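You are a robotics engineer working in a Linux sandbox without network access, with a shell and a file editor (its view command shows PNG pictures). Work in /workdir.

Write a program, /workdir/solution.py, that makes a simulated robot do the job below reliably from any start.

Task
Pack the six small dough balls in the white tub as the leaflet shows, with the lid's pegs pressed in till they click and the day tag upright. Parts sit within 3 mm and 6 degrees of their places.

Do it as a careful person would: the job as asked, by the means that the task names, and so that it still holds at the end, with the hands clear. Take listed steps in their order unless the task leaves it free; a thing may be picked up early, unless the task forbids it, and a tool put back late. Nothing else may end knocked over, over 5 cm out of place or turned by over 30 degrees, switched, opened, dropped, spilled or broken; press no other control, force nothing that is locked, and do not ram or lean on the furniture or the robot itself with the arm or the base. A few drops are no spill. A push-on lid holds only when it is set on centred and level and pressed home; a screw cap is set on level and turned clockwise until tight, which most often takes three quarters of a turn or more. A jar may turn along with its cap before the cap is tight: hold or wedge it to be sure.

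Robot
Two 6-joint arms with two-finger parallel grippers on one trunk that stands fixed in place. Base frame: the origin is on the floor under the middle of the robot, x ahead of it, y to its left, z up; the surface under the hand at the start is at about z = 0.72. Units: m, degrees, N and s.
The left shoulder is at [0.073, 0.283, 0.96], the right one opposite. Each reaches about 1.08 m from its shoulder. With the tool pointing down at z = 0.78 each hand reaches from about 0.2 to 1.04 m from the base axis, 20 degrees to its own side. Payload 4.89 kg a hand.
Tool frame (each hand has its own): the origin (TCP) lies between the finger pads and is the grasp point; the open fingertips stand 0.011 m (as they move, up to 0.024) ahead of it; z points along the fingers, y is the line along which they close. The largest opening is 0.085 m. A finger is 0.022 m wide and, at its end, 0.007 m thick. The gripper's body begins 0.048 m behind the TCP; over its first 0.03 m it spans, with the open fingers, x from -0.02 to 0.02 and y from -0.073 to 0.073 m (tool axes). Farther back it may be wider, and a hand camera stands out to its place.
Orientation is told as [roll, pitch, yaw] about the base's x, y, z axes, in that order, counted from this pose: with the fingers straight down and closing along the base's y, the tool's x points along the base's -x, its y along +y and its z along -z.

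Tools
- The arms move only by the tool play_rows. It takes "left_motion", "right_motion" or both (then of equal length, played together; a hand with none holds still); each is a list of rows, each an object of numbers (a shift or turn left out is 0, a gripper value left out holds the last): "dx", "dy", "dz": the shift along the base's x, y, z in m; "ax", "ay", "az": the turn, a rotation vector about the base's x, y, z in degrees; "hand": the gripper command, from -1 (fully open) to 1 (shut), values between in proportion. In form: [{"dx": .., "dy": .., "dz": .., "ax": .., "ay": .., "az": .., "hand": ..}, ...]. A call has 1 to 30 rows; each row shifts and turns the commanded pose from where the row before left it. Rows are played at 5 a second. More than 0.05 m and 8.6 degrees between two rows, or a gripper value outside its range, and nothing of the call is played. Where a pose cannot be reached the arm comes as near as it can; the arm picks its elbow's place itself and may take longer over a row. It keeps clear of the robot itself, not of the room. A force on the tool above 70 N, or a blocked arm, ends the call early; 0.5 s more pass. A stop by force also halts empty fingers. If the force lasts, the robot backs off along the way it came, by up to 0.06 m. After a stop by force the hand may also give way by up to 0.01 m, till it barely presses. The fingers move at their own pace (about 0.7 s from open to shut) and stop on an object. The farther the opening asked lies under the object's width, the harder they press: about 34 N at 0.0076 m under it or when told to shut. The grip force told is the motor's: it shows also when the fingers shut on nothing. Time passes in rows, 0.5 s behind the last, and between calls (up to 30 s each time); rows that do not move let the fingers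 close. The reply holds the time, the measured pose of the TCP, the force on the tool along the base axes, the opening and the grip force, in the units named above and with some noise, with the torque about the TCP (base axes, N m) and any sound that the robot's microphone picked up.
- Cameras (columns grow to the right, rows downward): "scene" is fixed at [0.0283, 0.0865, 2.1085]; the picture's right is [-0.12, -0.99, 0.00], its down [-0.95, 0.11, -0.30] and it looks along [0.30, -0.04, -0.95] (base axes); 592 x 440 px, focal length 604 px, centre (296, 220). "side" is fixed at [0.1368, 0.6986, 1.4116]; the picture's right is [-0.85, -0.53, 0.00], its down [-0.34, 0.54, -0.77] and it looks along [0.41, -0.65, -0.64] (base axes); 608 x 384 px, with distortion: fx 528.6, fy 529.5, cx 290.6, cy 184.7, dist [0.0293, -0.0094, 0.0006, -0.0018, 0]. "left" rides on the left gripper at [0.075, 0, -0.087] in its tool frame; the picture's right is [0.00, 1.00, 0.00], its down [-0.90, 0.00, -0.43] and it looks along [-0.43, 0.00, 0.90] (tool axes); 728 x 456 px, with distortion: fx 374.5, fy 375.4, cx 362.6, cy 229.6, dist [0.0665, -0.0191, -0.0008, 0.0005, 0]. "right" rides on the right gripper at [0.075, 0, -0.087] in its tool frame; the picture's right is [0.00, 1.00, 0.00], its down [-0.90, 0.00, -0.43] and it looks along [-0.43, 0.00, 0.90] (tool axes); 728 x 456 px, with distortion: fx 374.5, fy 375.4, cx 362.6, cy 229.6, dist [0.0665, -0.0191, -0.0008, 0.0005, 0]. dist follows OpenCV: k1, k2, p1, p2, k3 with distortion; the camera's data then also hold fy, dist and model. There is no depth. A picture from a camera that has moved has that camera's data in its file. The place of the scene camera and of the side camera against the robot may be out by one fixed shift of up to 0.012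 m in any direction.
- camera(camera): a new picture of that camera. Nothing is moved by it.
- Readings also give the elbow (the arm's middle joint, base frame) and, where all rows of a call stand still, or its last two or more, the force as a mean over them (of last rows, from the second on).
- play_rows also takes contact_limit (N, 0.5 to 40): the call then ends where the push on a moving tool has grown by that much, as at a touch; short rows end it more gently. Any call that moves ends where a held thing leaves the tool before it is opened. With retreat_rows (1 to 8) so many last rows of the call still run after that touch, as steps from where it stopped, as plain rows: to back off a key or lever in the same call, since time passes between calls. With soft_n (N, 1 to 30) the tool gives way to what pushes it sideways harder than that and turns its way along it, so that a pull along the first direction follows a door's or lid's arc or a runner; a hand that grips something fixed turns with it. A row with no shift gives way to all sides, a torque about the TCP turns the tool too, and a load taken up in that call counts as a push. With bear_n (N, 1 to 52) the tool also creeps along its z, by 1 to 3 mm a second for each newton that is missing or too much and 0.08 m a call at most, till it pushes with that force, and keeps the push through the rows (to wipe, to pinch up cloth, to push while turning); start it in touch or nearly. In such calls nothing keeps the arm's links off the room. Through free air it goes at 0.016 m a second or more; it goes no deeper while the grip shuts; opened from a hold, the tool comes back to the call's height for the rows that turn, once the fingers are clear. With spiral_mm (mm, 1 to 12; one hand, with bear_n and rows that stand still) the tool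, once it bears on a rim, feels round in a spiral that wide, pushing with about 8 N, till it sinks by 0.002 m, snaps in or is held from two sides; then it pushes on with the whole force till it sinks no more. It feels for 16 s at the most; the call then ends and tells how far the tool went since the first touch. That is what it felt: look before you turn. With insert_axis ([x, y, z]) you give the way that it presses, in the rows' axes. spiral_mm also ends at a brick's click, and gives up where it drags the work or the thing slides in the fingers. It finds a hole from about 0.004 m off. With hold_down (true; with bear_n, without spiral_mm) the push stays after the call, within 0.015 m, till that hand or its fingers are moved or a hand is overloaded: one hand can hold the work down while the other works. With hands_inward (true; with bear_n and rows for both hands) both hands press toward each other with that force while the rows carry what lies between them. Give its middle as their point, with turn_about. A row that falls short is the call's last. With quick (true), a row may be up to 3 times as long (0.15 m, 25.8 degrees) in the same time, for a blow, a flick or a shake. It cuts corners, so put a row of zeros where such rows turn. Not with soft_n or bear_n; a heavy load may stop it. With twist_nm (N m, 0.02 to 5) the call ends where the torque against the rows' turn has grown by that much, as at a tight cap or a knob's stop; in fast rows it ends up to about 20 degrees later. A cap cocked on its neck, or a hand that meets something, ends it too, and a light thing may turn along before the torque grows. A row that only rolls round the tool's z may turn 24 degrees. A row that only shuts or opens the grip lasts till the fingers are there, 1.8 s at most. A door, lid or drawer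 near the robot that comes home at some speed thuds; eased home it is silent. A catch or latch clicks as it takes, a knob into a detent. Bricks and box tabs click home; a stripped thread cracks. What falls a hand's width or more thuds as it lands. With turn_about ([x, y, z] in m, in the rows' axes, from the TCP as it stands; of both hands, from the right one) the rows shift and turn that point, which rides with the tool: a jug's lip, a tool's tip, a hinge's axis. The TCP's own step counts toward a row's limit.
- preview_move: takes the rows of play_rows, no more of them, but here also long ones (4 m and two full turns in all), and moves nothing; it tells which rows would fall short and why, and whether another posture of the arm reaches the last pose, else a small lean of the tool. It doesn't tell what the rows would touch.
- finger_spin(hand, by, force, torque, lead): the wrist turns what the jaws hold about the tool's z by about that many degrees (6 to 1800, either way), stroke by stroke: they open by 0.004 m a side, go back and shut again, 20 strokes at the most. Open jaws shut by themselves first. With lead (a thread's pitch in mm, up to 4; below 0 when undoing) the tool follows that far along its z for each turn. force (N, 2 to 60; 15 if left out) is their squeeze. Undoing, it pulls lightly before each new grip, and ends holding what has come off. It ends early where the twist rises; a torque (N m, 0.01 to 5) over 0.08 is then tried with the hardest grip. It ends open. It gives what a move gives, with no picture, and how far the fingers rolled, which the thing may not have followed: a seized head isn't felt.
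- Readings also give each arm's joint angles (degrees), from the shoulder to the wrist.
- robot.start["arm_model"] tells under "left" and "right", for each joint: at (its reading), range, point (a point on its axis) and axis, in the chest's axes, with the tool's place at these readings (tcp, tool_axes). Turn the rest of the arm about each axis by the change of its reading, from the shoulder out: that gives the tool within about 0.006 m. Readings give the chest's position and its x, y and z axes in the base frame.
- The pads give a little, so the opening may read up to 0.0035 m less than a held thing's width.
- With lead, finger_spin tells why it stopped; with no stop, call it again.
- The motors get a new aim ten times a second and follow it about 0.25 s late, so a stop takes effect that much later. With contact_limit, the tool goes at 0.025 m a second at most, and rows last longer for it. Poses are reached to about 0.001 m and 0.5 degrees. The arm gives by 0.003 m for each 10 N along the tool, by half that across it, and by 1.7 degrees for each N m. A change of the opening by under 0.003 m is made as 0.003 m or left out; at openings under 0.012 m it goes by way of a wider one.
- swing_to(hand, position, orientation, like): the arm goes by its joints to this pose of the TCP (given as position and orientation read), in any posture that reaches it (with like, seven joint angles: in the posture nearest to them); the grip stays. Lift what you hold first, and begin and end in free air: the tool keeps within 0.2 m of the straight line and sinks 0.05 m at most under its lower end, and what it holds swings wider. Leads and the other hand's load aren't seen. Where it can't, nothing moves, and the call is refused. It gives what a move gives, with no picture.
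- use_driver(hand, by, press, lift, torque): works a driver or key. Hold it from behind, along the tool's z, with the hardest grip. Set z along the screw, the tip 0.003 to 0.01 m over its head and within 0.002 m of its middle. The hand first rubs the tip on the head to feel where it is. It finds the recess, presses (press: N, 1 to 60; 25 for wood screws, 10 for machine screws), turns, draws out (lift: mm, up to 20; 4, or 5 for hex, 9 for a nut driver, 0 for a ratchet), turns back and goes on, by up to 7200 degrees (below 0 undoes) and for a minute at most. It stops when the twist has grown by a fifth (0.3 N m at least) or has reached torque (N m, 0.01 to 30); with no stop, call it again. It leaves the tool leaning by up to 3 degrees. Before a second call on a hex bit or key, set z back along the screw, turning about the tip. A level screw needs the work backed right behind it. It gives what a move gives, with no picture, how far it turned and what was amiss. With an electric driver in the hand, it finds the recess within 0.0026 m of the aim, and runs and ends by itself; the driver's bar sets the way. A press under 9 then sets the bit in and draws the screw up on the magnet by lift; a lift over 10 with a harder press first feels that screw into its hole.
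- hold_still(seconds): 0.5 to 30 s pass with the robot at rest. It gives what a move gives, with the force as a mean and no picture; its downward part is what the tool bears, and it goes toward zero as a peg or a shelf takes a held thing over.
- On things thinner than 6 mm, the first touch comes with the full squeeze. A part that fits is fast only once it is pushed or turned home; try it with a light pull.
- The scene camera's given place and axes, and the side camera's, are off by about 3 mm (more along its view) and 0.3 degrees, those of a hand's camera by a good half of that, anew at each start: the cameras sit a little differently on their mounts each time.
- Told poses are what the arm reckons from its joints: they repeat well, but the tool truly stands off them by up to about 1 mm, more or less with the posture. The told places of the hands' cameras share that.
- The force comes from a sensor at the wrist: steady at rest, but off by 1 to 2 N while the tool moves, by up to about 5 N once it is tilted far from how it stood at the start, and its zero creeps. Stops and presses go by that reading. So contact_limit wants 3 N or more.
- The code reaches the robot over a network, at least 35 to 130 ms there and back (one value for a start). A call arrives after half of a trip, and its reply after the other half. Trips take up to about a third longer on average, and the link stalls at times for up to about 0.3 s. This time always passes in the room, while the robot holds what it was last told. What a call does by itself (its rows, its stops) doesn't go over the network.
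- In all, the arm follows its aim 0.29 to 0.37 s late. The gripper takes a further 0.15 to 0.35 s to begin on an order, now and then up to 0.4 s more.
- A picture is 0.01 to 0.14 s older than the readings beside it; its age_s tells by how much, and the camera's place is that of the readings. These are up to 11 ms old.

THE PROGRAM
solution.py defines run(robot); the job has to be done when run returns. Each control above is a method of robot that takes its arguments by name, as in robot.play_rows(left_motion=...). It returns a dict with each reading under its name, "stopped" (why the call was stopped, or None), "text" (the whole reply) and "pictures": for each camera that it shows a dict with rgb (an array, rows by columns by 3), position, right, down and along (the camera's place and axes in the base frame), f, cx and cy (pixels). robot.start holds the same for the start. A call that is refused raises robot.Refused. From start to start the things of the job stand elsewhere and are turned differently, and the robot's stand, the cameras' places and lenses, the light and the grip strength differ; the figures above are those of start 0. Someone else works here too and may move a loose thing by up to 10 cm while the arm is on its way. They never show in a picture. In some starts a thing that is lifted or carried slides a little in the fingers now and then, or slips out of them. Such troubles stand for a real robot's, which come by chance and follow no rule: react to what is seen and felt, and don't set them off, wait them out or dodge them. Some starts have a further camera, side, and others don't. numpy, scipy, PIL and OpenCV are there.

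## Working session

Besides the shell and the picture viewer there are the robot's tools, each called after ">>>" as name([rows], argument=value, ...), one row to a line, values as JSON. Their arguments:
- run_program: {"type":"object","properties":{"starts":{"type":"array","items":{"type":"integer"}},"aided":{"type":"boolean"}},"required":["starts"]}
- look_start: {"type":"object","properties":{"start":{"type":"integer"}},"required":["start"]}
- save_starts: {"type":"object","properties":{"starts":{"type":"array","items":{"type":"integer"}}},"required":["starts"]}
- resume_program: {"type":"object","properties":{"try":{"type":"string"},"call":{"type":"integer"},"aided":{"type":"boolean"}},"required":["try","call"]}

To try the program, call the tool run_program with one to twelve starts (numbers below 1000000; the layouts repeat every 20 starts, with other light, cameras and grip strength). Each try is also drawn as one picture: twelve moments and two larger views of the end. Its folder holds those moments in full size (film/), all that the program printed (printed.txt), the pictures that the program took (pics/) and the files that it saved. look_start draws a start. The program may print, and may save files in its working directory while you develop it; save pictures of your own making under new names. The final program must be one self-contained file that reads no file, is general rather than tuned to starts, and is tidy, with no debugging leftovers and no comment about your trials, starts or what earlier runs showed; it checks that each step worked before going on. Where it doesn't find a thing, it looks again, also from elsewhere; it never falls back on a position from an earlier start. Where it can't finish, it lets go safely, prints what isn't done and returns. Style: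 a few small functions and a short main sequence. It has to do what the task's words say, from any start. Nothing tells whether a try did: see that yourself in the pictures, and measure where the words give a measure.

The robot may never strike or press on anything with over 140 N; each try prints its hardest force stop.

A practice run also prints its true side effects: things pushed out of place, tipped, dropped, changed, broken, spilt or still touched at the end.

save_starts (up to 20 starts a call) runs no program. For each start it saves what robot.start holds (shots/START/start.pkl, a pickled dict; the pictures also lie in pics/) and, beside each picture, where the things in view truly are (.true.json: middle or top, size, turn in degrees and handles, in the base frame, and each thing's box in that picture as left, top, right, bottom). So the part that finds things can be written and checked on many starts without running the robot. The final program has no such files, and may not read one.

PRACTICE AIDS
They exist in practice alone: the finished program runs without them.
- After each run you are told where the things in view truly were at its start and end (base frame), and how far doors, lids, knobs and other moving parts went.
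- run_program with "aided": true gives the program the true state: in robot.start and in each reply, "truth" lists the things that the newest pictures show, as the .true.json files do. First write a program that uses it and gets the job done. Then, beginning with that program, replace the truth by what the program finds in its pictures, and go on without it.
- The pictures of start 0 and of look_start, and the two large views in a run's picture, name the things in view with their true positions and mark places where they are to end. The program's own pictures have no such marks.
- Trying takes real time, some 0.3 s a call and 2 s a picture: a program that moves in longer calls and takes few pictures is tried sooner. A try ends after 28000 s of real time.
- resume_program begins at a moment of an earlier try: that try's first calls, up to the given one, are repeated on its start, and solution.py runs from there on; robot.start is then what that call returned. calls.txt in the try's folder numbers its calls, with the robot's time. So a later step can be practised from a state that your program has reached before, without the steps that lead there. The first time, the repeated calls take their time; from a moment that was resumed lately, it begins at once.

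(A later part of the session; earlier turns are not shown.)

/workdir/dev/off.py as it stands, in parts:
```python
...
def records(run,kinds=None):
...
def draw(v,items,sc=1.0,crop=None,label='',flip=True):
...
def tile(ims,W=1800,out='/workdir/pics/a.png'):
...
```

>>> run_program(starts=[0,2,9,10,6,13,4,1], aided=true)

```text
start 0: the program ran to its end; ended at 924 s after 598 calls; force stops 0; side effects: none; picture: runs/021_start0/film.png
truly, at the start (base frame, m): white dough tub middle [0.534, -0.037, 0.746], turned -93.0 degrees; long divider middle [0.393, -0.035, 0.743], turned -91.0 degrees; short divider middle [0.357, -0.034, 0.743], turned -91.0 degrees; short divider middle [0.321, -0.034, 0.743], turned -91.0 degrees; small dough ball middle [0.374, 0.264, 0.741], turned 86.0 degrees; small dough ball middle [0.369, 0.184, 0.741], turned 136.0 degrees; small dough ball middle [0.454, 0.258, 0.741], turned -174.0 degrees; small dough ball middle [0.449, 0.178, 0.741], turned -124.0 degrees; small dough ball middle [0.534, 0.253, 0.741], turned -74.0 degrees; small dough ball middle [0.528, 0.173, 0.741], turned -24.0 degrees; blue tub lid middle [0.48, -0.286, 0.736], turned -2.0 degrees; yellow day tag middle [0.286, -0.299, 0.748], turned -86.0 degrees; red locking peg middle [0.279, -0.202, 0.741], turned 94.0 degrees; red locking peg middle [0.282, -0.245, 0.741], turned 94.0 degrees; leaflet middle [0.783, -0.092, 0.841], turned -87.0 degrees; brown takeaway box lid flap middle [0.54, -0.437, 0.721], turned to 0.0 degrees (shut 90.0, open 0.0)
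truly, at the end (base frame, m): white dough tub middle [0.53, -0.037, 0.746], turned -93.0 degrees; long divider middle [0.539, -0.037, 0.741], turned -93.0 degrees; short divider middle [0.537, -0.074, 0.741], turned 177.0 degrees; short divider middle [0.542, -0.002, 0.741], turned 176.0 degrees; small dough ball middle [0.506, 0.036, 0.741], turned 38.0 degrees; small dough ball middle [0.573, -0.111, 0.741], turned 103.0 degrees; small dough ball middle [0.58, 0.033, 0.741], turned 138.0 degrees; small dough ball middle [0.498, -0.106, 0.741], turned -156.0 degrees; small dough ball middle [0.503, -0.035, 0.741], turned -123.0 degrees; small dough ball middle [0.576, -0.039, 0.741], turned -58.0 degrees; blue tub lid middle [0.539, -0.037, 0.781], turned 87.0 degrees; yellow day tag middle [0.451, -0.032, 0.753], turned -93.0 degrees; red locking peg middle [0.532, -0.161, 0.775], turned 76.0 degrees; red locking peg middle [0.546, 0.086, 0.775], turned 91.0 degrees; brown takeaway box left back ear middle [0.417, -0.639, 0.721], turned to 0.0 degrees (shut 90.0, open 0.0); brown takeaway box left lid wing middle [0.428, -0.532, 0.721], turned to 0.0 degrees (shut 90.0, open 0.0)
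truly, parts that move: brown takeaway box lid flap turns from 90 (shut) to 0 (open) degrees: 0 at the start, 0 to 0 on the way, 0 at the end; brown takeaway box left back ear turns from 90 (shut) to 0 (open) degrees: 0 at the start, 0 to 0 on the way, 0 at the end; brown takeaway box left lid wing turns from 90 (shut) to 0 (open) degrees: 0 at the start, 0 to 0 on the way, 0 at the end
long divider: it is not between the fingers; looking again
The tub is packed.

start 2: the program ran to its end; ended at 839 s after 530 calls; force stops 0; side effects: none; picture: runs/021_start2/film.png
truly, at the start (base frame, m): white dough tub middle [0.465, -0.004, 0.746], turned -86.0 degrees; long divider middle [0.332, 0.014, 0.743], turned -86.0 degrees; short divider middle [0.296, 0.012, 0.743], turned -86.0 degrees; short divider middle [0.261, 0.01, 0.743], turned -86.0 degrees; small dough ball middle [0.275, 0.29, 0.741], turned 122.0 degrees; small dough ball middle [0.317, 0.222, 0.741], turned 172.0 degrees; small dough ball middle [0.343, 0.332, 0.741], turned -138.0 degrees; small dough ball middle [0.385, 0.264, 0.741], turned -88.0 degrees; small dough ball middle [0.411, 0.374, 0.741], turned -38.0 degrees; small dough ball middle [0.453, 0.306, 0.741], turned 12.0 degrees; blue tub lid middle [0.434, -0.247, 0.736], turned -3.0 degrees; yellow day tag middle [0.239, -0.233, 0.748], turned -87.0 degrees; red locking peg middle [0.234, -0.136, 0.741], turned 93.0 degrees; red locking peg middle [0.236, -0.179, 0.741], turned 93.0 degrees; leaflet middle [0.733, 0.096, 0.841], turned -97.0 degrees; oiled steel tray middle [0.364, 0.298, 0.724], turned -58.0 degrees
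truly, at the end (base frame, m): white dough tub middle [0.462, -0.007, 0.746], turned -86.0 degrees; long divider middle [0.471, -0.006, 0.741], turned -86.0 degrees; short divider middle [0.474, -0.042, 0.741], turned -176.0 degrees; short divider middle [0.468, 0.031, 0.741], turned -176.0 degrees; small dough ball middle [0.44, -0.082, 0.741], turned 81.0 degrees; small dough ball middle [0.513, -0.074, 0.741], turned 146.0 degrees; small dough ball middle [0.508, -0.004, 0.741], turned 165.0 degrees; small dough ball middle [0.434, -0.009, 0.741], turned -129.0 degrees; small dough ball middle [0.502, 0.069, 0.741], turned -93.0 degrees; small dough ball middle [0.429, 0.062, 0.741], turned -28.0 degrees; blue tub lid middle [0.47, -0.006, 0.781], turned 94.0 degrees; yellow day tag middle [0.383, -0.013, 0.753], turned -85.0 degrees; red locking peg middle [0.48, -0.13, 0.775], turned 53.0 degrees; red locking peg middle [0.462, 0.118, 0.775], turned 68.0 degrees; brown takeaway box back wall middle [0.49, -0.588, 0.721], turned to -0.0 degrees (shut 90.0, open 0.0); brown takeaway box left back ear middle [0.367, -0.589, 0.721], turned to 0.0 degrees (shut 90.0, open 0.0)
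truly, parts that move: brown takeaway box back wall turns from 90 (shut) to 0 (open) degrees: -0 at the start, -0 to -0 on the way, -0 at the end; brown takeaway box left back ear turns from 90 (shut) to 0 (open) degrees: 0 at the start, 0 to 0 on the way, 0 at the end; brown takeaway box lid flap turns from 90 (shut) to 0 (open) degrees: 0 at the start, 0 to 0 on the way, 0 at the end; brown takeaway box left lid wing turns from 90 (shut) to 0 (open) degrees: 0 at the start, 0 to 0 on the way, 0 at the end
The tub is packed.

start 9: the program ran to its end; ended at 1006 s after 789 calls; force stops 0; side effects: none; picture: runs/021_start9/film.png
truly, at the start (base frame, m): white dough tub middle [0.446, -0.13, 0.746], turned -86.0 degrees; long divider middle [0.317, -0.134, 0.743], turned -86.0 degrees; short divider middle [0.281, -0.136, 0.743], turned -86.0 degrees; short divider middle [0.245, -0.139, 0.743], turned -86.0 degrees; small dough ball middle [0.305, 0.174, 0.741], turned 104.0 degrees; small dough ball middle [0.325, 0.096, 0.741], turned 154.0 degrees; small dough ball middle [0.383, 0.193, 0.741], turned -156.0 degrees; small dough ball middle [0.402, 0.115, 0.741], turned -106.0 degrees; small dough ball middle [0.461, 0.212, 0.741], turned -56.0 degrees; small dough ball middle [0.48, 0.134, 0.741], turned -6.0 degrees; blue tub lid middle [0.447, -0.386, 0.736], turned -2.0 degrees; yellow day tag middle [0.238, -0.379, 0.748], turned -96.0 degrees; red locking peg middle [0.248, -0.282, 0.741], turned 84.0 degrees; red locking peg middle [0.243, -0.325, 0.741], turned 84.0 degrees; oiled steel tray middle [0.393, 0.154, 0.724], turned -76.0 degrees; leaflet middle [0.731, -0.13, 0.841], turned -85.0 degrees
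truly, at the end (base frame, m): white dough tub middle [0.444, -0.132, 0.746], turned -86.0 degrees; long divider middle [0.453, -0.131, 0.741], turned -86.0 degrees; short divider middle [0.456, -0.167, 0.741], turned -176.0 degrees; short divider middle [0.451, -0.095, 0.741], turned -176.0 degrees; small dough ball middle [0.411, -0.062, 0.741], turned 94.0 degrees; small dough ball middle [0.486, -0.057, 0.741], turned 146.0 degrees; small dough ball middle [0.421, -0.206, 0.741], turned 178.0 degrees; small dough ball middle [0.417, -0.135, 0.741], turned -116.0 degrees; small dough ball middle [0.495, -0.201, 0.741], turned -86.0 degrees; small dough ball middle [0.491, -0.129, 0.741], turned -32.0 degrees; blue tub lid middle [0.453, -0.131, 0.781], turned 94.0 degrees; yellow day tag middle [0.238, -0.379, 0.748], turned -96.0 degrees; red locking peg middle [0.248, -0.282, 0.741], turned 84.0 degrees; red locking peg middle [0.243, -0.325, 0.741], turned 84.0 degrees; red seal ring middle [0.495, 0.575, 0.724], turned 90.0 degrees; brown takeaway box left lid wing middle [0.378, -0.632, 0.721], turned to 0.0 degrees (shut 90.0, open 0.0)
truly, parts that move: brown takeaway box left lid wing turns from 90 (shut) to 0 (open) degrees: 0 at the start, 0 to 0 on the way, 0 at the end; brown takeaway box lid turns from 90 (shut) to 0 (open) degrees: 0 at the start, 0 to 0 on the way, 0 at the end; brown takeaway box lid flap turns from 90 (shut) to 0 (open) degrees: 0 at the start, 0 to 0 on the way, 0 at the end
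short divider: it is not between the fingers; looking again
dough ball: it is not between the fingers; looking again
Stopped: no peg is to be seen. Not in place: peg, peg, day tag

start 10: the program ran to its end; ended at 954 s after 581 calls; force stops 0; side effects: none; picture: runs/021_start10/film.png
truly, at the start (base frame, m): white dough tub middle [0.45, 0.014, 0.746], turned -90.0 degrees; long divider middle [0.321, 0.037, 0.743], turned -81.0 degrees; short divider middle [0.285, 0.031, 0.743], turned -81.0 degrees; short divider middle [0.25, 0.025, 0.743], turned -81.0 degrees; small dough ball middle [0.36, 0.368, 0.741], turned 72.0 degrees; small dough ball middle [0.335, 0.292, 0.741], turned 122.0 degrees; small dough ball middle [0.436, 0.343, 0.741], turned 172.0 degrees; small dough ball middle [0.411, 0.267, 0.741], turned -138.0 degrees; small dough ball middle [0.512, 0.319, 0.741], turned -88.0 degrees; small dough ball middle [0.487, 0.243, 0.741], turned -38.0 degrees; blue tub lid middle [0.44, -0.223, 0.736], turned 0.0 degrees; yellow day tag middle [0.237, -0.236, 0.748], turned -87.0 degrees; red locking peg middle [0.233, -0.139, 0.741], turned 93.0 degrees; red locking peg middle [0.235, -0.182, 0.741], turned 93.0 degrees; oiled steel tray middle [0.424, 0.305, 0.724], turned -108.0 degrees; leaflet middle [0.739, 0.011, 0.841], turned -94.0 degrees
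truly, at the end (base frame, m): white dough tub middle [0.447, 0.013, 0.746], turned -90.0 degrees; long divider middle [0.456, 0.013, 0.741], turned -90.0 degrees; short divider middle [0.456, -0.024, 0.741], turned -180.0 degrees; short divider middle [0.456, 0.049, 0.741], turned -180.0 degrees; small dough ball middle [0.42, 0.084, 0.741], turned 9.0 degrees; small dough ball middle [0.495, 0.084, 0.741], turned 77.0 degrees; small dough ball middle [0.42, -0.06, 0.741], turned 112.0 degrees; small dough ball middle [0.42, 0.013, 0.741], turned -180.0 degrees; small dough ball middle [0.494, -0.06, 0.741], turned -133.0 degrees; small dough ball middle [0.493, 0.012, 0.741], turned -84.0 degrees; blue tub lid middle [0.456, 0.014, 0.781], turned 90.0 degrees; yellow day tag middle [0.368, 0.013, 0.753], turned -90.0 degrees; red locking peg middle [0.456, 0.137, 0.775], turned 138.0 degrees; red locking peg middle [0.457, -0.111, 0.775], turned 63.0 degrees; brown takeaway box back wall middle [0.49, -0.588, 0.721], turned to -0.0 degrees (shut 90.0, open 0.0); brown takeaway box left back ear middle [0.367, -0.589, 0.721], turned to 0.0 degrees (shut 90.0, open 0.0)
truly, parts that move: brown takeaway box back wall turns from 90 (shut) to 0 (open) degrees: -0 at the start, -0 to -0 on the way, -0 at the end; brown takeaway box left back ear turns from 90 (shut) to 0 (open) degrees: 0 at the start, 0 to 0 on the way, 0 at the end; brown takeaway box lid flap turns from 90 (shut) to 0 (open) degrees: 0 at the start, 0 to 0 on the way, 0 at the end; brown takeaway box left lid wing turns from 90 (shut) to 0 (open) degrees: 0 at the start, 0 to 0 on the way, 0 at the end
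day tag: it is not in its place; looking again
The tub is packed.

start 6: the program ran to its end; ended at 1460 s after 948 calls; force stops 0; side effects: none; picture: runs/021_start6/film.png
truly, at the start (base frame, m): white dough tub middle [0.623, -0.054, 0.746], turned -86.0 degrees; long divider middle [0.469, -0.077, 0.743], turned -81.0 degrees; short divider middle [0.433, -0.083, 0.743], turned -81.0 degrees; short divider middle [0.398, -0.088, 0.743], turned -81.0 degrees; small dough ball middle [0.498, 0.272, 0.741], turned 86.0 degrees; small dough ball middle [0.492, 0.193, 0.741], turned 136.0 degrees; small dough ball middle [0.578, 0.267, 0.741], turned -174.0 degrees; small dough ball middle [0.572, 0.187, 0.741], turned -124.0 degrees; small dough ball middle [0.657, 0.261, 0.741], turned -74.0 degrees; small dough ball middle [0.652, 0.182, 0.741], turned -24.0 degrees; blue tub lid middle [0.587, -0.295, 0.736], turned 2.0 degrees; yellow day tag middle [0.393, -0.327, 0.748], turned -88.0 degrees; red locking peg middle [0.389, -0.23, 0.741], turned 92.0 degrees; red locking peg middle [0.391, -0.273, 0.741], turned 92.0 degrees; leaflet middle [0.887, -0.121, 0.841], turned -94.0 degrees; brown takeaway box lid flap middle [0.64, -0.437, 0.721], turned to 0.0 degrees (shut 90.0, open 0.0)
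truly, at the end (base frame, m): white dough tub middle [0.621, -0.055, 0.746], turned -86.0 degrees; long divider middle [0.631, -0.054, 0.741], turned -86.0 degrees; short divider middle [0.633, -0.09, 0.741], turned -176.0 degrees; short divider middle [0.628, -0.019, 0.741], turned -176.0 degrees; small dough ball middle [0.589, 0.014, 0.741], turned 45.0 degrees; small dough ball middle [0.668, -0.052, 0.741], turned 110.0 degrees; small dough ball middle [0.594, -0.057, 0.741], turned 146.0 degrees; small dough ball middle [0.599, -0.129, 0.741], turned -146.0 degrees; small dough ball middle [0.663, 0.018, 0.741], turned -114.0 degrees; small dough ball middle [0.672, -0.125, 0.741], turned -51.0 degrees; blue tub lid middle [0.631, -0.054, 0.781], turned 94.0 degrees; yellow day tag middle [0.541, -0.06, 0.753], turned -87.0 degrees; red locking peg middle [0.622, 0.069, 0.776], turned 82.0 degrees; red locking peg middle [0.639, -0.178, 0.775], turned 96.0 degrees; brown takeaway box left back ear middle [0.517, -0.639, 0.721], turned to 0.0 degrees (shut 90.0, open 0.0); brown takeaway box left lid wing middle [0.528, -0.532, 0.721], turned to 0.0 degrees (shut 90.0, open 0.0)
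truly, parts that move: brown takeaway box lid flap turns from 90 (shut) to 0 (open) degrees: 0 at the start, 0 to 0 on the way, 0 at the end; brown takeaway box left back ear turns from 90 (shut) to 0 (open) degrees: 0 at the start, 0 to 0 on the way, 0 at the end; brown takeaway box left lid wing turns from 90 (shut) to 0 (open) degrees: 0 at the start, 0 to 0 on the way, 0 at the end
short divider: it is not between the fingers; looking again
dough ball: it is not between the fingers; looking again
dough ball: it is not between the fingers; looking again
day tag: it doesn't go in; looking again
day tag: it doesn't go in; looking again
day tag: it doesn't go in; looking again
day tag: no hand can get at the day tag; looking again
The tub is packed.

start 13: the program ran to its end; ended at 1106 s after 789 calls; force stops 0; side effects: none; picture: runs/021_start13/film.png
truly, at the start (base frame, m): white dough tub middle [0.471, -0.096, 0.746], turned -94.0 degrees; long divider middle [0.319, -0.072, 0.743], turned -77.0 degrees; short divider middle [0.284, -0.08, 0.743], turned -77.0 degrees; short divider middle [0.249, -0.088, 0.743], turned -77.0 degrees; small dough ball middle [0.348, 0.225, 0.741], turned 82.0 degrees; small dough ball middle [0.336, 0.146, 0.741], turned 132.0 degrees; small dough ball middle [0.427, 0.214, 0.741], turned -178.0 degrees; small dough ball middle [0.416, 0.135, 0.741], turned -128.0 degrees; small dough ball middle [0.506, 0.202, 0.741], turned -78.0 degrees; small dough ball middle [0.495, 0.123, 0.741], turned -28.0 degrees; blue tub lid middle [0.441, -0.341, 0.736], turned -2.0 degrees; yellow day tag middle [0.262, -0.35, 0.748], turned -87.0 degrees; red locking peg middle [0.257, -0.253, 0.741],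 turned 93.0 degrees; red locking peg middle [0.26, -0.296, 0.741], turned 93.0 degrees; leaflet middle [0.728, -0.147, 0.841], turned -90.0 degrees; oiled steel tray middle [0.421, 0.174, 0.724], turned -98.0 degrees
truly, at the end (base frame, m): white dough tub middle [0.47, -0.097, 0.746], turned -95.0 degrees; long divider middle [0.48, -0.098, 0.741], turned -95.0 degrees; short divider middle [0.477, -0.134, 0.741], turned 176.0 degrees; short divider middle [0.482, -0.062, 0.741], turned 175.0 degrees; small dough ball middle [0.516, -0.1, 0.741], turned 48.0 degrees; small dough ball middle [0.51, -0.172, 0.741], turned 113.0 degrees; small dough ball middle [0.442, -0.095, 0.741], turned 140.0 degrees; small dough ball middle [0.437, -0.167, 0.741], turned -148.0 degrees; small dough ball middle [0.522, -0.028, 0.741], turned -116.0 degrees; small dough ball middle [0.448, -0.022, 0.741], turned -64.0 degrees; blue tub lid middle [0.48, -0.098, 0.781], turned 85.0 degrees; yellow day tag middle [0.262, -0.35, 0.748], turned -87.0 degrees; red locking peg middle [0.489, 0.026, 0.775], turned 74.0 degrees; red locking peg middle [0.26, -0.296, 0.741], turned 93.0 degrees; brown takeaway box left lid wing middle [0.378, -0.582, 0.721], turned to 0.0 degrees (shut 90.0, open 0.0); brown takeaway box lid middle [0.49, -0.585, 0.721], turned to 0.0 degrees (shut 90.0, open 0.0)
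truly, parts that move: brown takeaway box left lid wing turns from 90 (shut) to 0 (open) degrees: 0 at the start, 0 to 0 on the way, 0 at the end; brown takeaway box lid turns from 90 (shut) to 0 (open) degrees: 0 at the start, 0 to 0 on the way, 0 at the end; brown takeaway box lid flap turns from 90 (shut) to 0 (open) degrees: 0 at the start, 0 to 0 on the way, 0 at the end
short divider: it is stuck; looking again
short divider: it is stuck; looking again
dough ball: it is not between the fingers; looking again
dough ball: it is not where it was; looking again
Stopped: no peg is to be seen. Not in place: peg, day tag

start 4: the program ran to its end; ended at 980 s after 620 calls; force stops 0; side effects: none; picture: runs/021_start4/film.png
truly, at the start (base frame, m): white dough tub middle [0.439, 0.0, 0.746], turned -89.0 degrees; long divider middle [0.314, -0.042, 0.743], turned -90.0 degrees; short divider middle [0.279, -0.041, 0.743], turned -90.0 degrees; short divider middle [0.243, -0.041, 0.743], turned -90.0 degrees; small dough ball middle [0.301, 0.323, 0.741], turned 86.0 degrees; small dough ball middle [0.295, 0.243, 0.741], turned 136.0 degrees; small dough ball middle [0.38, 0.317, 0.741], turned -174.0 degrees; small dough ball middle [0.375, 0.238, 0.741], turned -124.0 degrees; small dough ball middle [0.46, 0.312, 0.741], turned -74.0 degrees; small dough ball middle [0.455, 0.232, 0.741], turned -24.0 degrees; blue tub lid middle [0.478, -0.243, 0.736], turned 0.0 degrees; yellow day tag middle [0.278, -0.28, 0.748], turned -84.0 degrees; red locking peg middle [0.267, -0.183, 0.741], turned 96.0 degrees; red locking peg middle [0.272, -0.226, 0.741], turned 96.0 degrees; brown takeaway box lid flap middle [0.49, -0.387,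 0.721], turned to 0.0 degrees (shut 90.0, open 0.0); leaflet middle [0.688, 0.107, 0.841], turned -84.0 degrees
truly, at the end (base frame, m): white dough tub middle [0.438, 0.001, 0.746], turned -89.0 degrees; long divider middle [0.447, 0.0, 0.741], turned -88.0 degrees; short divider middle [0.448, -0.035, 0.741], turned 2.0 degrees; short divider middle [0.446, 0.037, 0.741], turned 1.0 degrees; small dough ball middle [0.484, 0.002, 0.741], turned 29.0 degrees; small dough ball middle [0.486, -0.07, 0.741], turned 108.0 degrees; small dough ball middle [0.41, 0.0, 0.741], turned 143.0 degrees; small dough ball middle [0.412, -0.072, 0.741], turned -152.0 degrees; small dough ball middle [0.408, 0.072, 0.741], turned -117.0 degrees; small dough ball middle [0.482, 0.075, 0.741], turned -52.0 degrees; blue tub lid middle [0.447, 0.001, 0.781], turned 92.0 degrees; yellow day tag middle [0.359, -0.002, 0.753], turned -88.0 degrees; red locking peg middle [0.451, -0.123, 0.775], turned 68.0 degrees; red locking peg middle [0.444, 0.125, 0.775], turned 174.0 degrees; brown takeaway box back wall middle [0.49, -0.588, 0.721], turned to -0.0 degrees (shut 90.0, open 0.0); brown takeaway box left back ear middle [0.367, -0.589, 0.721], turned to 0.0 degrees (shut 90.0, open 0.0)
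truly, parts that move: brown takeaway box lid flap turns from 90 (shut) to 0 (open) degrees: 0 at the start, 0 to 0 on the way, 0 at the end; brown takeaway box back wall turns from 90 (shut) to 0 (open) degrees: -0 at the start, -0 to -0 on the way, -0 at the end; brown takeaway box left back ear turns from 90 (shut) to 0 (open) degrees: 0 at the start, 0 to 0 on the way, 0 at the end; brown takeaway box lid turns from 90 (shut) to 0 (open) degrees: 0 at the start, 0 to 0 on the way, 0 at the end; brown takeaway box left lid wing turns from 90 (shut) to 0 (open) degrees: 0 at the start, 0 to 0 on the way, 0 at the end
short divider: it is stuck; looking again
The tub is packed.

start 1: the program ran to its end; ended at 1107 s after 715 calls; force stops 0; side effects: none; picture: runs/021_start1/film.png
truly, at the start (base frame, m): white dough tub middle [0.668, -0.076, 0.746], turned -96.0 degrees; long divider middle [0.512, -0.093, 0.743], turned -81.0 degrees; short divider middle [0.476, -0.099, 0.743], turned -81.0 degrees; short divider middle [0.44, -0.104, 0.743], turned -81.0 degrees; small dough ball middle [0.504, 0.255, 0.741], turned 79.0 degrees; small dough ball middle [0.489, 0.176, 0.741], turned 129.0 degrees; small dough ball middle [0.583, 0.24, 0.741], turned 179.0 degrees; small dough ball middle [0.568, 0.161, 0.741], turned -131.0 degrees; small dough ball middle [0.661, 0.225, 0.741], turned -81.0 degrees; small dough ball middle [0.646, 0.146, 0.741], turned -31.0 degrees; blue tub lid middle [0.638, -0.32, 0.736], turned 1.0 degrees; yellow day tag middle [0.456, -0.37, 0.748], turned -89.0 degrees; red locking peg middle [0.455, -0.273, 0.741], turned 91.0 degrees; red locking peg middle [0.456, -0.316, 0.741], turned 91.0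 degrees; peg holder middle [0.456, -0.328, 0.729], turned -89.0 degrees; oiled steel tray middle [0.575, 0.201, 0.724], turned -101.0 degrees
truly, at the end (base frame, m): white dough tub middle [0.665, -0.077, 0.746], turned -96.0 degrees; long divider middle [0.674, -0.078, 0.741], turned -96.0 degrees; short divider middle [0.678, -0.042, 0.741], turned -6.0 degrees; short divider middle [0.67, -0.114, 0.741], turned -6.0 degrees; small dough ball middle [0.63, -0.145, 0.741], turned 28.0 degrees; small dough ball middle [0.703, -0.154, 0.741], turned 93.0 degrees; small dough ball middle [0.637, -0.074, 0.741], turned 129.0 degrees; small dough ball middle [0.711, -0.082, 0.741], turned -168.0 degrees; small dough ball middle [0.645, -0.003, 0.741], turned -127.0 degrees; small dough ball middle [0.718, -0.011, 0.741], turned -66.0 degrees; blue tub lid middle [0.674, -0.079, 0.781], turned 84.0 degrees; yellow day tag middle [0.715, -0.064, 0.778], turned -101.0 degrees; red locking peg middle [0.661, -0.202, 0.775], turned 84.0 degrees; red locking peg middle [0.687, 0.045, 0.775], turned 84.0 degrees; brown takeaway box left lid wing middle [0.578, -0.582, 0.721], turned to 0.0 degrees (shut 90.0, open 0.0); brown takeaway box left back ear middle [0.567, -0.689, 0.721], turned to 0.0 degrees (shut 90.0, open 0.0)
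truly, parts that move: brown takeaway box left lid wing turns from 90 (shut) to 0 (open) degrees: 0 at the start, 0 to 0 on the way, 0 at the end; brown takeaway box left back ear turns from 90 (shut) to 0 (open) degrees: 0 at the start, 0 to 0 on the way, 0 at the end; brown takeaway box lid flap turns from 90 (shut) to 0 (open) degrees: 0 at the start, 0 to 0 on the way, 0 at the end
short divider: it is not between the fingers; looking again
short divider: no hand can get at the short divider; looking again
day tag: it is not between the fingers; looking again
Stopped: no day tag is to be seen. Not in place: day tag
```

```bash
cd /workdir; for s in 9 13; do echo == $s; tac runs/021_start$s/log.txt | sed '/STEP peg/q' | tac | cut -c1-260 | head -24; done
```

```text
== 9
STEP peg 866.0
    no reach right ['[245 -254 832 0 0 0]', '[245 -397 832 0 0 0]']  row 4, 5 (row 4: the arm would meet the robot's body; short by 0.112 m and 0.0 de
    no reach right ['[245 -200 832 0 0 0]', '[245 -325 832 0 0 0]']  row 4, 5 (row 4: the arm would meet the robot's body; short by 0.041 m and 0.0 de
    no reach right ['[245 -325 832 0 0 0]', '[245 -451 832 0 0 0]']  row 1, 2, 3, 4, 5 (row 1: the arm would meet the robot's body; short by 0.029 m a
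    no reach right ['[171 -323 832 90 0 0]', '[314 -323 832 90 0 0]']  row 2, 3, 4, 5 (row 2: the arm would meet the robot's body; short by 0.054 m and 
    no reach right ['[117 -323 832 90 0 0]', '[243 -323 832 90 0 0]']  row 2, 3, 4, 5, 6 (row 2: the arm would meet the robot's body; short by 0.118 m a
    no reach right ['[243 -323 832 90 0 0]', '[368 -323 832 90 0 0]']  row 2, 3, 4 (row 2: the arm would meet the robot's body; short by 0.014 m and 10.
    no reach right ['[314 -328 832 -90 0 0]', '[171 -328 832 -90 0 0]']  row 4, 5 (row 4: the arm would meet the robot's body; short by 0.094 m and 0.0 de
    no reach right ['[368 -328 832 -90 0 0]', '[243 -328 832 -90 0 0]']  row 4, 5 (row 4: the arm would meet the robot's body; short by 0.022 m and 0.0 de
    no reach right ['[243 -328 832 -90 0 0]', '[117 -328 832 -90 0 0]']  row 1, 2, 3, 4, 5 (row 1: the arm would meet the robot's body; short by 0.017 m a
    no reach left ['[245 -254 832 0 0 0]', '[245 -397 832 0 0 0]'] row 2, 3, 4, 5, 6 (row 2: the arm would meet the other arm; short by 0.031 m and 0
    no reach left ['[245 -200 832 0 0 0]', '[245 -325 832 0 0 0]'] row 5, 6 (row 5: the arm would meet the other arm; short by 0.101 m and 0.0 degree
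    no reach left ['[245 -325 832 0 0 0]', '[245 -451 832 0 0 0]'] row 2, 3, 4, 5, 6 (row 2: the arm would meet the other arm; short by 0.108 m and 0
    no reach left ['[171 -323 832 90 0 0]', '[314 -323 832 90 0 0]'] row 2, 3, 4, 5, 6 (row 2: the arm would meet the other arm; short by 0.19 m and 18
    no reach left ['[117 -323 832 90 0 0]', '[243 -323 832 90 0 0]'] row 2, 3, 4, 5, 6 (row 2: the arm would meet the other arm; short by 0.207 m and 1
    no reach left ['[243 -323 832 90 0 0]', '[368 -323 832 90 0 0]'] row 2, 3, 4, 5 (row 2: the arm would meet the other arm; short by 0.119 m and 11.0
    no reach left ['[314 -328 832 -90 0 0]', '[171 -328 832 -90 0 0]'] row 5, 6 (row 5: the arm would meet the other arm; short by 0.127 m and 0.0 degree
    no reach left ['[368 -328 832 -90 0 0]', '[243 -328 832 -90 0 0]'] row 5, 6 (row 5: the arm would meet the other arm; short by 0.055 m and 0.0 degree
    no reach left ['[243 -328 832 -90 0 0]', '[117 -328 832 -90 0 0]'] row 2, 3, 4, 5, 6 (row 2: the arm would meet the other arm; short by 0.097 m and 8
    no reach left ['[250 -211 832 0 0 0]', '[250 -354 832 0 0 0]'] row 5, 6 (row 5: the arm would meet the other arm; short by 0.13 m and 0.0 degrees
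    no reach left ['[250 -157 832 0 0 0]', '[250 -283 832 0 0 0]'] row 5, 6 (row 5: the arm would meet the other arm; short by 0.058 m and 0.0 degree
    no reach left ['[250 -283 832 0 0 0]', '[250 -408 832 0 0 0]'] row 2, 3, 4, 5, 6 (row 2: the arm would meet the other arm; short by 0.062 m and 0
    no reach left ['[175 -280 832 90 0 0]', '[319 -280 832 90 0 0]'] row 2, 3, 4, 5, 6 (row 2: the arm would meet the other arm; short by 0.145 m and 1
    no reach left ['[121 -280 832 90 0 0]', '[247 -280 832 90 0 0]'] row 2, 3, 4, 5, 6 (row 2: the arm would meet the other arm; short by 0.161 m and 1
== 13
STEP peg 989.3
  ranked peg 0.78[266 -290 725 0 0 0]
    no reach right ['[160 -290 972 0 0 0]', '[268 -360 972 0 0 0]', '[268 -220 972 0 0 0]']  row 1, 2 (row 1: the arm would meet the robot's body; short by 0.169 m and 0.0 de
 SURVEY peg [ 266. -290.]
  ranked peg 0.84[260 -296 725 0 0 0]
  ranked day tag 1.00[263 -350 725 -87 0 0]
    no reach right ['[262 -224 832 0 0 0]', '[262 -368 832 0 0 0]']  row 4, 5 (row 4: the arm would meet the robot's body; short by 0.058 m and 0.0 de
    no reach right ['[262 -171 832 0 0 0]', '[262 -296 832 0 0 0]']  row 5 (row 5: the arm would meet the robot's body; short by 0.008 m and 0.0 degre
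    no reach right ['[262 -296 832 0 0 0]', '[262 -421 832 0 0 0]']  row 2, 4, 5 (row 2: the arm would meet the robot's body; short by 0.008 m and 0.0
    no reach right ['[188 -293 832 90 0 0]', '[332 -293 832 90 0 0]']  row 2, 3, 4, 5 (row 2: the arm would meet the robot's body; short by 0.036 m and 
    no reach right ['[134 -293 832 90 0 0]', '[260 -293 832 90 0 0]']  row 2, 3, 4, 5, 6 (row 2: the arm would meet the robot's body; short by 0.078 m a
    no reach right ['[260 -293 832 90 0 0]', '[385 -293 832 90 0 0]']  row 3 (row 3: the arm would meet the robot's body; short by 0.005 m and 0.0 degre
    no reach right ['[332 -299 832 -90 0 0]', '[188 -299 832 -90 0 0]']  row 5, 6 (row 5: the arm would meet the robot's body; short by 0.063 m and 0.0 de
    no reach right ['[385 -299 832 -90 0 0]', '[260 -299 832 -90 0 0]']  row 6 (row 6: the arm would meet the robot's body; short by 0.01 m and 0.0 degree
    no reach right ['[260 -299 832 -90 0 0]', '[134 -299 832 -90 0 0]']  row 3, 5, 6 (row 3: the arm would meet the robot's body; short by 0.01 m and 0.0 
    no reach left ['[262 -224 832 0 0 0]', '[262 -368 832 0 0 0]'] row 5, 6 (row 5: the arm would meet the other arm; short by 0.14 m and 0.0 degrees
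    no reach left ['[262 -171 832 0 0 0]', '[262 -296 832 0 0 0]'] row 5, 6 (row 5: the arm would meet the other arm; short by 0.069 m and 0.0 degree
    no reach left ['[262 -296 832 0 0 0]', '[262 -421 832 0 0 0]'] row 2, 3, 4, 5, 6 (row 2: the arm would meet the other arm; short by 0.073 m and 0
    no reach left ['[188 -293 832 90 0 0]', '[332 -293 832 90 0 0]'] row 2, 3, 4, 5, 6 (row 2: the arm would meet the other arm; short by 0.154 m and 1
    no reach left ['[134 -293 832 90 0 0]', '[260 -293 832 90 0 0]'] row 2, 3, 4, 5, 6 (row 2: the arm would meet the other arm; short by 0.173 m and 1
    no reach left ['[260 -293 832 90 0 0]', '[385 -293 832 90 0 0]'] row 2, 3, 4, 5 (row 2: the arm would meet the other arm; short by 0.042 m and 4.0 
    no reach left ['[332 -299 832 -90 0 0]', '[188 -299 832 -90 0 0]'] row 5, 6 (row 5: the arm would meet the other arm; short by 0.108 m and 0.0 degree
    no reach left ['[385 -299 832 -90 0 0]', '[260 -299 832 -90 0 0]'] row 5, 6 (row 5: the arm would meet the other arm; short by 0.037 m and 0.0 degree
    no reach left ['[260 -299 832 -90 0 0]', '[134 -299 832 -90 0 0]'] row 2, 3, 4, 5, 6 (row 2: the arm would meet the other arm; short by 0.056 m and 6
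```

```bash
cd /workdir; for s in 1 10; do echo == $s; sed -n '/STEP day tag/,$p' runs/021_start$s/log.txt | cut -c1-220 | head -40; done; echo; grep -h FAILED runs/021*/log.txt
```

```text
== 1
STEP day tag 914.0
 SURVEY day tag [ 465. -359.]
  ranked day tag 1.00[456 -370 725 -90 0 0]
  inspect day tag [456.4 -369.6 725 -89.5 0 0] level 0.4 [1.   0.99] | true-seen [-0.4 -0.4 -0. ] tilt 0
  options right 4 4[0 -4 50 90 0 0] 63[0 2 55 90 30 0]
  tub [0.08 0.03 0.03] 0.87
  last look [-0.6 -0.4 0 0 0 0] 1.0 1.0 | true-seen [ 0.3  0.  -0. ] tilt 0
    felt [452.2 -370.2 773.7 0.1 0.1 0.1] [ 0.5 -0.2 -0.6] [0.6 0.4 0.2]
  gripped 0 40.0 34.8 [ 0.1  0.3 -0.2]
    weight 0.6 day tag
    ! right row 9 (right hand): the force on the tool changed by as muc [] [582.9 -68.1 793.5 -6.4 0.4 -0.1] [-0.6  0.4 -0.3] 40.0
    felt [582.9 -68.1 793.5 -6.4 0.4 -0.1] [-0.2  0.9 19.7] [-0.6  0.4 -0.3]
    depth [-0.2  0.9 14.7] False
    weight 0.0 day tag
    ! right row 4 (right hand): the held thing left the tool; the comma [] [674.1 -79.7 899.2 0.2 -0.1 0.2] [ 0.4  0.2 -0.5] 28.8
FAILED it is not between the fingers [674 -80 899 0 0 0] 977.2 | since grasp 20.7 s 663 mm
  ranked lid 0.90[674 -79 765 -96 0 0]
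  tub [ 0.07 -0.12 -0.03] 0.9
 SURVEY day tag [674. -80.]
  fallen:
 SURVEY day tag [720. -58.]
  fallen:
 SURVEY day tag [750. -62.]
  fallen:
 SURVEY day tag [660   0]
  ranked day tag 0.26[821 15 725 -98 0 0]
  fallen:
 SURVEY day tag [480   0]
  fallen:
 SURVEY day tag [ 660 -300]
  fallen:
 SURVEY day tag [ 480 -300]
  fallen:
 SURVEY day tag [660 300]
  ranked day tag 0.25[760 587 725 -163 0 0]
  fallen:
 SURVEY day tag [300   0]
  fallen:
 SURVEY day tag [480 300]
  fallen:
== 10
STEP day tag 861.4
    no reach right ['[306 -237 832 -87 0 0]', '[168 -244 832 -87 0 0]']  row 6, 7 (row 6: the arm would meet the robot's body; short by 0.026 m and 0.0 de
  inspect day tag [236.5 -235.1 725 -87.6 0 0] level 1.0 [0.9 1. ] | true-seen [ 0.5 -0.9 -0. ] tilt 0
  options right 4 64[0 2 55 90 30 0] 150[0 -4 50 90 0 0]
  tub [-0.14 -0.16 -0.01] 0.86
  last look [0.3 0.5 0 0 0 0] 0.89 1.0 | true-seen [ 0.3 -1.3  0.1] tilt 0
    felt [238.9 -233.5 779.1 2.2 30 -0.1] [ 0.5  1.1 -0.6] [-0.3  0.7 -1.2]
  gripped 0 40.0 34.3 [-0.4  0.7 -1. ]
    weight 0.8 day tag
    ! right row 13 (right hand): the force on the tool changed by as mu [] [369.2 13.6 783.9 0 29.8 0] [-0.5  0.5 -0.9] 40.0
    felt [369.2 13.6 783.9 0 29.8 0] [ 0.3 -0.1  4.5] [-0.5  0.5 -0.9]
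    depth [ 0.3 -0.1 -0.5] False
  tub [-0.53 -0.29  0.  ] 0.4
  inspect day tag [366.8 13.7 730 -13.4 0 0] level 50.3 [0.01 0.05] | true-seen [ 1.2 -0.7  0. ] tilt 0
FAILED it is not in its place [300 6 833 -90 0 0] 916.2 
  ranked lid 0.92[455 14 765 -90 0 0]
  tub [-0.18 -0.21  0.  ] 0.93
 SURVEY day tag [300.   6.]
  ranked day tag 0.67[369 14 725 -90 0 0] 0.60[373 16 725 -65 0 0]
  tub [ 0.23 -0.07 -0.09] 0.44
  inspect day tag [366.1 13.3 730.3 -89.6 -0.2 -0.8] FREE 6.7 [0.39 0.84] | true-seen [ 1.6 -0.4 -0.3] tilt 0
  SITS? [ 0.5 -0.1  0.3] 0.8

FAILED it is not between the fingers [392 -34 784 89 0 0] 116.5 | since grasp 1.6 s 20 mm
FAILED it is not between the fingers [479 -118 829 99 0 0] 176.1 | since grasp 5.2 s 66 mm
FAILED no hand can get at the short divider [430 600 1051 0 0 0] 219.8 
FAILED it is not between the fingers [674 -80 899 0 0 0] 977.2 | since grasp 20.7 s 663 mm
FAILED it is not in its place [300 6 833 -90 0 0] 916.2 
FAILED it is stuck [245 -68 808 103 0 0] 234.4 
FAILED it is stuck [245 -68 809 103 0 0] 300.0 
FAILED it is not between the fingers [426 214 777 -15 0 0] 608.1 | since grasp 1.5 s 20 mm
FAILED it is not where it was [426 214 807 -15 0 0] 647.1 
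FAILED it is stuck [278 -21 808 -90 0 0] 203.3 
FAILED it is not between the fingers [396 -69 785 99 0 0] 228.8 | since grasp 1.6 s 22 mm
FAILED it is not between the fingers [572 187 777 -15 0 0] 416.4 | since grasp 2.2 s 20 mm
FAILED it is not between the fingers [661 70 826 -33 0 0] 636.3 | since grasp 7.2 s 258 mm
FAILED it doesn't go in [539 -61 868 4 0 0] 1052.0 | since grasp 73.7 s 1338 mm
FAILED it doesn't go in [539 -60 867 4 0 0] 1181.1 | since grasp 72.4 s 1338 mm
FAILED it doesn't go in [540 -60 866 4 0 0] 1309.1 | since grasp 72.2 s 1336 mm
FAILED no hand can get at the day tag [430 600 1051 0 0 0] 1398.8 
FAILED it is not between the fingers [244 -119 784 93 0 0] 225.3 | since grasp 2.0 s 20 mm
FAILED it is not between the fingers [461 211 787 -15 0 0] 356.6 | since grasp 4.5 s 28 mm
```

```bash
cd /workdir; ls -ld --time-style=full-iso runs/02[01]* | cut -c25-; for s in 0 1 2 4 6 9 10 13; do echo "== $s: " $(grep "weight" runs/021_start$s/log.txt | awk '{printf "%s:%s ", substr($3,1,3), $2}'); done; echo; sed -n '/STEP day tag/,$p' runs/021_start6/log.txt | grep -v "ranked\|no reach\|  ! \|weight" | cut -c1-170 | head -70
```

```text
 4096 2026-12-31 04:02:45.368167170 +0000 runs/020_start0
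 4096 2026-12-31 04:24:26.344214720 +0000 runs/021_start0
 4096 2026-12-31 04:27:21.748221131 +0000 runs/021_start1
 4096 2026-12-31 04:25:10.756216343 +0000 runs/021_start10
 4096 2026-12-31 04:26:58.264220273 +0000 runs/021_start13
 4096 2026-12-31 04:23:06.588211805 +0000 runs/021_start2
 4096 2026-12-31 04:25:42.892217518 +0000 runs/021_start4
 4096 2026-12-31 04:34:00.556235707 +0000 runs/021_start6
 4096 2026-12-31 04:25:43.988217558 +0000 runs/021_start9
== 0:  lon:1.4 sho:1.3 sho:0.9 dou:1.5 dou:0.5 dou:0.3 dou:0.9 dou:0.7 dou:1.4 lid:2.4 peg:0.7 peg:0.6 day:0.7 day:0.1
== 1:  lon:0.9 sho:1.2 sho:1.4 sho:0.8 dou:1.0 dou:1.5 dou:1.2 dou:1.1 dou:1.9 dou:0.0 lid:1.5 peg:0.3 peg:0.3 day:0.6 day:0.0
== 2:  lon:1.2 sho:0.9 sho:0.0 dou:1.0 dou:0.7 dou:0.5 dou:1.2 dou:1.4 dou:0.4 lid:2.6 peg:0.3 peg:0.5 day:0.5
== 4:  lon:0.6 sho:1.3 sho:1.0 sho:0.4 dou:2.0 dou:1.2 dou:1.4 dou:0.5 dou:0.7 dou:0.9 lid:1.7 peg:-0.1 peg:0.1 day:0.6 day:-0.7
== 6:  lon:0.8 sho:0.5 sho:1.0 dou:1.6 dou:0.6 dou:0.4 dou:1.3 dou:1.3 dou:2.0 dou:0.8 lid:2.5 peg:0.1 peg:0.1 day:0.2 day:-0.2 day:0.5 day:0.6 day:1.2 day:0.7 day:0.2 day:0.2 day:0.2 day:0.8 day:0.6 day:-0.5 day:0.9
== 9:  lon:1.1 sho:1.0 sho:0.9 dou:0.8 dou:1.8 dou:1.6 dou:1.6 dou:0.6 dou:1.4 dou:1.3 lid:1.8
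== 10:  lon:0.5 sho:0.3 sho:1.1 dou:1.1 dou:1.7 dou:0.9 dou:1.9 dou:2.0 dou:1.2 lid:2.4 peg:-0.3 peg:0.4 day:0.8
== 13:  lon:0.6 sho:1.1 sho:1.8 sho:1.8 sho:0.4 dou:1.0 dou:0.8 dou:1.2 dou:1.7 dou:1.3 dou:1.2 lid:2.4 peg:1.0

STEP day tag 951.3
  inspect day tag [392.9 -327.6 725 -87.8 0 0] level 0.8 [0.86 0.86] | true-seen [ 0.1  0.6 -0. ] tilt 0
  options right 4 3[0 -4 50 90 0 0] 62[0 2 55 90 30 0]
  tub [-1.12  0.28  0.1 ] 0.87
  last look [0.1 -0.2 0 0 0 0] 0.87 1.0 | true-seen [-0.1  0.7 -0. ] tilt 0
    felt [388.9 -328.3 774.7 1.9 0.3 0.2] [-0.2 -0.4  0.4] [0.  0.  0.5]
  gripped 0 40.0 38.2 [-0.4 -0.2  0.4]
    felt [538.8 -60.5 795.1 4 0 0.1] [-0.4 -0.3 20.2] [ 0.1  0.6 -0.1]
    depth [-0.4 -0.3 15.2] False
  in hand 1.2 [ 0.6 -0.   0.6] 0.9 1.0 | true in hand [-0.4 -0.6  0.2] tilt 0
  tub [ 0.21  0.09 -0.02] 0.81
    felt [539 -59.9 795.3 4 0 0.1] [-0.3  0.4 20.4] [0.2 0.  0.2]
    depth [-0.3  0.4 15.4] False
  in hand 0.6 [ 0.6 -0.   0. ] -0.1 1.0 | true in hand [ 0.3  0.4 -0.1] tilt 0
  tub [0.07 0.02 0.06] 0.82
    felt [539 -60.3 795.2 3.9 0 0.2] [-0.4  0.2 20.3] [0.  0.6 1.4]
    depth [-0.4  0.2 15.3] False
FAILED it doesn't go in [539 -61 868 4 0 0] 1052.0 | since grasp 73.7 s 1338 mm
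  tub [-0.2  -0.1  -0.04] 0.9
 SURVEY day tag [539. -61.]
  inspect day tag [393.5 -326.9 725 -88 0 0] level 0.7 [0.86 0.8 ] | true-seen [-0.5 -0.1 -0. ] tilt 0
  options right 4 3[0 -4 50 90 0 0] 62[0 2 55 90 30 0]
  tub [ 0.27 -0.05  0.03] 0.86
  last look [-0.4 -0.8 0 0 0 0] 0.88 1.0 | true-seen [-0.1  0.7  0. ] tilt 0
    felt [388.7 -327.8 773.9 1.8 0.4 0.2] [-0.4  0.  -0.4] [0.3 0.  0.4]
  gripped 0 40.0 38.5 [0.2 0.3 0.8]
    felt [538.5 -60.6 794 4 0.4 -0.2] [-0.4 -0.  19.9] [-0.7 -0.2  0.3]
    depth [-0.4 -0.  14.9] False
  in hand 0.8 [0.7 0.  0.2] -0.2 1.0 | true in hand [-0.3 -0.  -0.8] tilt 0
  tub [0.08 0.26 0.  ] 0.78
    felt [538.6 -59.8 794.9 4.3 0 0.2] [-0.6  0.8 20.8] [-0.8  0.3  0.7]
    depth [-0.6  0.8 15.8] False
  in hand 0.8 [ 0.3 -0.   0.5] -0.9 1.0 | true in hand [ 0.1 -0.3 -0. ] tilt 1
  tub [-0.05 -0.16 -0.04] 0.8
    felt [539 -60.1 794.8 4.1 0 -0.2] [-0.   0.4 20.7] [0.2 0.4 0.6]
    depth [-0.   0.4 15.7] False
FAILED it doesn't go in [539 -60 867 4 0 0] 1181.1 | since grasp 72.4 s 1338 mm
  tub [-0.32  0.03  0.03] 0.87
 SURVEY day tag [539. -60.]
  inspect day tag [393.5 -327.9 725 -88.3 0 0] level 0.5 [0.84 0.85] | true-seen [-0.5  0.9  0. ] tilt 0
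  options right 4 3[0 -4 50 90 0 0] 62[0 2 55 90 30 0]
  tub [ 0.22  0.04 -0.02] 0.85
  last look [-0.4 0.4 0 0 0 0] 0.84 1.0 | true-seen [-0.1  0.5  0. ] tilt 0
    felt [389.3 -327.1 773.9 1.6 0 0.3] [ 0.2  0.5 -0.4] [0.  0.7 0.6]
  gripped 0 40.0 38.6 [0.2 0.7 0.8]
    felt [539.1 -60.3 793.8 3.9 0 0.4] [-0.6  0.1 19.8] [-0.6  0.1  0.2]
    depth [-0.6  0.1 14.8] False
  in hand 0.6 [ 0.5 -0.   0. ] 0.1 1.0 | true in hand [ 0.1 -0.8 -0.1] tilt 0
  tub [ 0.01  0.25 -0.04] 0.8
    felt [539.6 -59.5 794.2 4 0.4 -0.2] [-0.4  0.8 20.2] [-0.7  0.6  1.9]
    depth [-0.4  0.8 15.2] False
  in hand 1.3 [ 0.8 -0.   0.7] 0.7 1.0 | true in hand [-0.2 -0.1 -0.3] tilt 0
  tub [-0.04  0.14  0.  ] 0.81
    felt [540.6 -59.3 795.5 3.8 -0.1 0] [ 0.5  1.  21.5] [0.  0.2 1.3]
    depth [ 0.5  1.  16.5] False
FAILED it doesn't go in [540 -60 866 4 0 0] 1309.1 | since grasp 72.2 s 1336 mm
  tub [-0.03 -0.58  0.13] 0.91
 SURVEY day tag [540. -60.]
  inspect day tag [393.3 -328.3 725 -88.3 0 0] level 0.6 [0.82 0.82] | true-seen [-0.3  0.3  0. ] tilt 0
  options right 4 3[0 -4 50 90 0 0] 62[0 2 55 90 30 0]
  tub [ 0.42  0.2  -0.04] 0.86
  last look [1.2 0 0 0 0 0] 0.26 0.95 | true-seen [-1.5  0.3  0. ] tilt 0
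    felt [390.5 -327.8 774.1 1.8 -0.2 0] [-0.   0.6 -0.2] [0.1 0.4 0.9]
  gripped 0 40.0 39.3 [0.2 0.5 1.1]
    felt [539.8 -60 779.4 3.6 0.4 0] [0.2 0.9 5.2] [-0.1  0.9  0.6]
    depth [0.2 0.9 0.2] False
  tub [-0.42 -0.35 -0.03] 0.47
  inspect day tag [540.2 -33.8 756.5 154.8 89.3 -118.3] FREE 58.4 [0.01 0.8 ] | true-seen [-0.4 -3.2 -3.3] tilt 0
  SITS? [-3.9 -1.9  3.3] 90.4
  options right 0
```

```bash
cd /workdir; grep -B8 -A3 "is stuck" runs/021_start13/log.txt runs/021_start4/log.txt | grep -v ranked | cut -d/ -f3- | cut -c1-200; cat > /tmp/a.py <<'E'
exec(open('dev/off.py').read())
R=list(records('021_start1',['fallen']))
for k,(views,shape,spot,places) in R:
    if shape.name=='day tag':
        tile([draw(v,[],0.82) for v in views]); break
E
python /tmp/a.py
```

```text
log.txt-  inspect short divider [249.1 -88 726 -77.4 0 0] level 0.5 [0.91 0.9 ] | true-seen [-0.1 -0.   0. ] tilt 0
log.txt-  options right 28 15[20 0 38 0 0 0] 19[-20 0 38 0 0 0]
log.txt-  tub [-0.14  0.05 -0.01] 0.93
log.txt-  last look [0 0 0 0.1 0 0] 0.98 1.0 | true-seen [-0.1 -0.   0. ] tilt 0
log.txt-    felt [244.7 -67.9 763.1 102.7 0.1 -0.2] [-0.   0.6 -0.6] [ 0.5 -0.3 -0.9]
log.txt-  gripped 0 4.0 36.4 [ 0.4 -0.4 -1.7]
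log.txt-    weight 1.8 short divider
log.txt-    ! right row 10 (right hand): the force on the tool changed by as mu [] [244.8 -68.2 762.9 102.7 -0.1 0.3] [ 0.4  0.  -0.3] 4.0
log.txt:FAILED it is stuck [245 -68 808 103 0 0] 234.4 
log.txt-  tub [0.01 0.06 0.02] 0.91
log.txt- SURVEY short divider [245. -68.]
--
log.txt-  inspect short divider [249.3 -87.8 726 -77.3 0 0] level 0.5 [0.86 0.84] | true-seen [-0.3 -0.2  0. ] tilt 0
log.txt-  options right 28 15[20 0 38 0 0 0] 19[-20 0 38 0 0 0]
log.txt-  tub [ 0.15 -0.2  -0.02] 0.94
log.txt-  last look [0 -0.3 0 0 0 0] 1.0 1.0 | true-seen [-0.6 -0.3  0. ] tilt 0
log.txt-    felt [245.6 -67.8 763.6 102.8 -0.2 -0.1] [ 0.4  0.4 -0.1] [ 0.9 -0.4 -0.8]
log.txt-  gripped 0 4.0 36.0 [ 0.4 -0.5 -0.9]
log.txt-    weight 1.8 short divider
log.txt-    ! right row 9 (right hand): the force on the tool changed by as muc [] [245.8 -67.4 763.3 102.8 -0.3 -0.2] [1.1 0.  0.1] 4.0
log.txt:FAILED it is stuck [245 -68 809 103 0 0] 300.0 
log.txt-  tub [-0.04  0.07 -0.01] 0.89
log.txt- SURVEY short divider [245. -68.]
--
log.txt-  inspect short divider [278.2 -40.8 726 -90.2 0 0] level 0.5 [0.91 0.91] | true-seen [-0.2 -0.2  0. ] tilt 0
log.txt-  options left 30 14[-20 0 38 0 0 0] 14[20 0 38 0 0 0]
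log.txt-  tub [-0.42 -0.32  0.05] 0.94
log.txt-  last look [0 0.1 0 0.1 0 0] 0.5 1.0 | true-seen [-0.3 -0.2  0. ] tilt 0
log.txt-    felt [278.7 -21.1 763 -90.3 -0.2 0.1] [ 0.3 -0.3 -0.7] [-0.3 -0.3  0.8]
log.txt-  gripped 0 3.9 39.3 [-0.3 -0.3  0.6]
log.txt-    weight 1.3 short divider
log.txt-    ! left row 9 (left hand): the force on the tool changed by as much [] [278.6 -20.9 763 -90.3 -0.2 0.1] [-0.8 -0.2  1.3] 3.9
log.txt:FAILED it is stuck [278 -21 808 -90 0 0] 203.3 
log.txt-  tub [ 0.06 -0.14 -0.02] 0.89
log.txt- SURVEY short divider [278. -21.]
```

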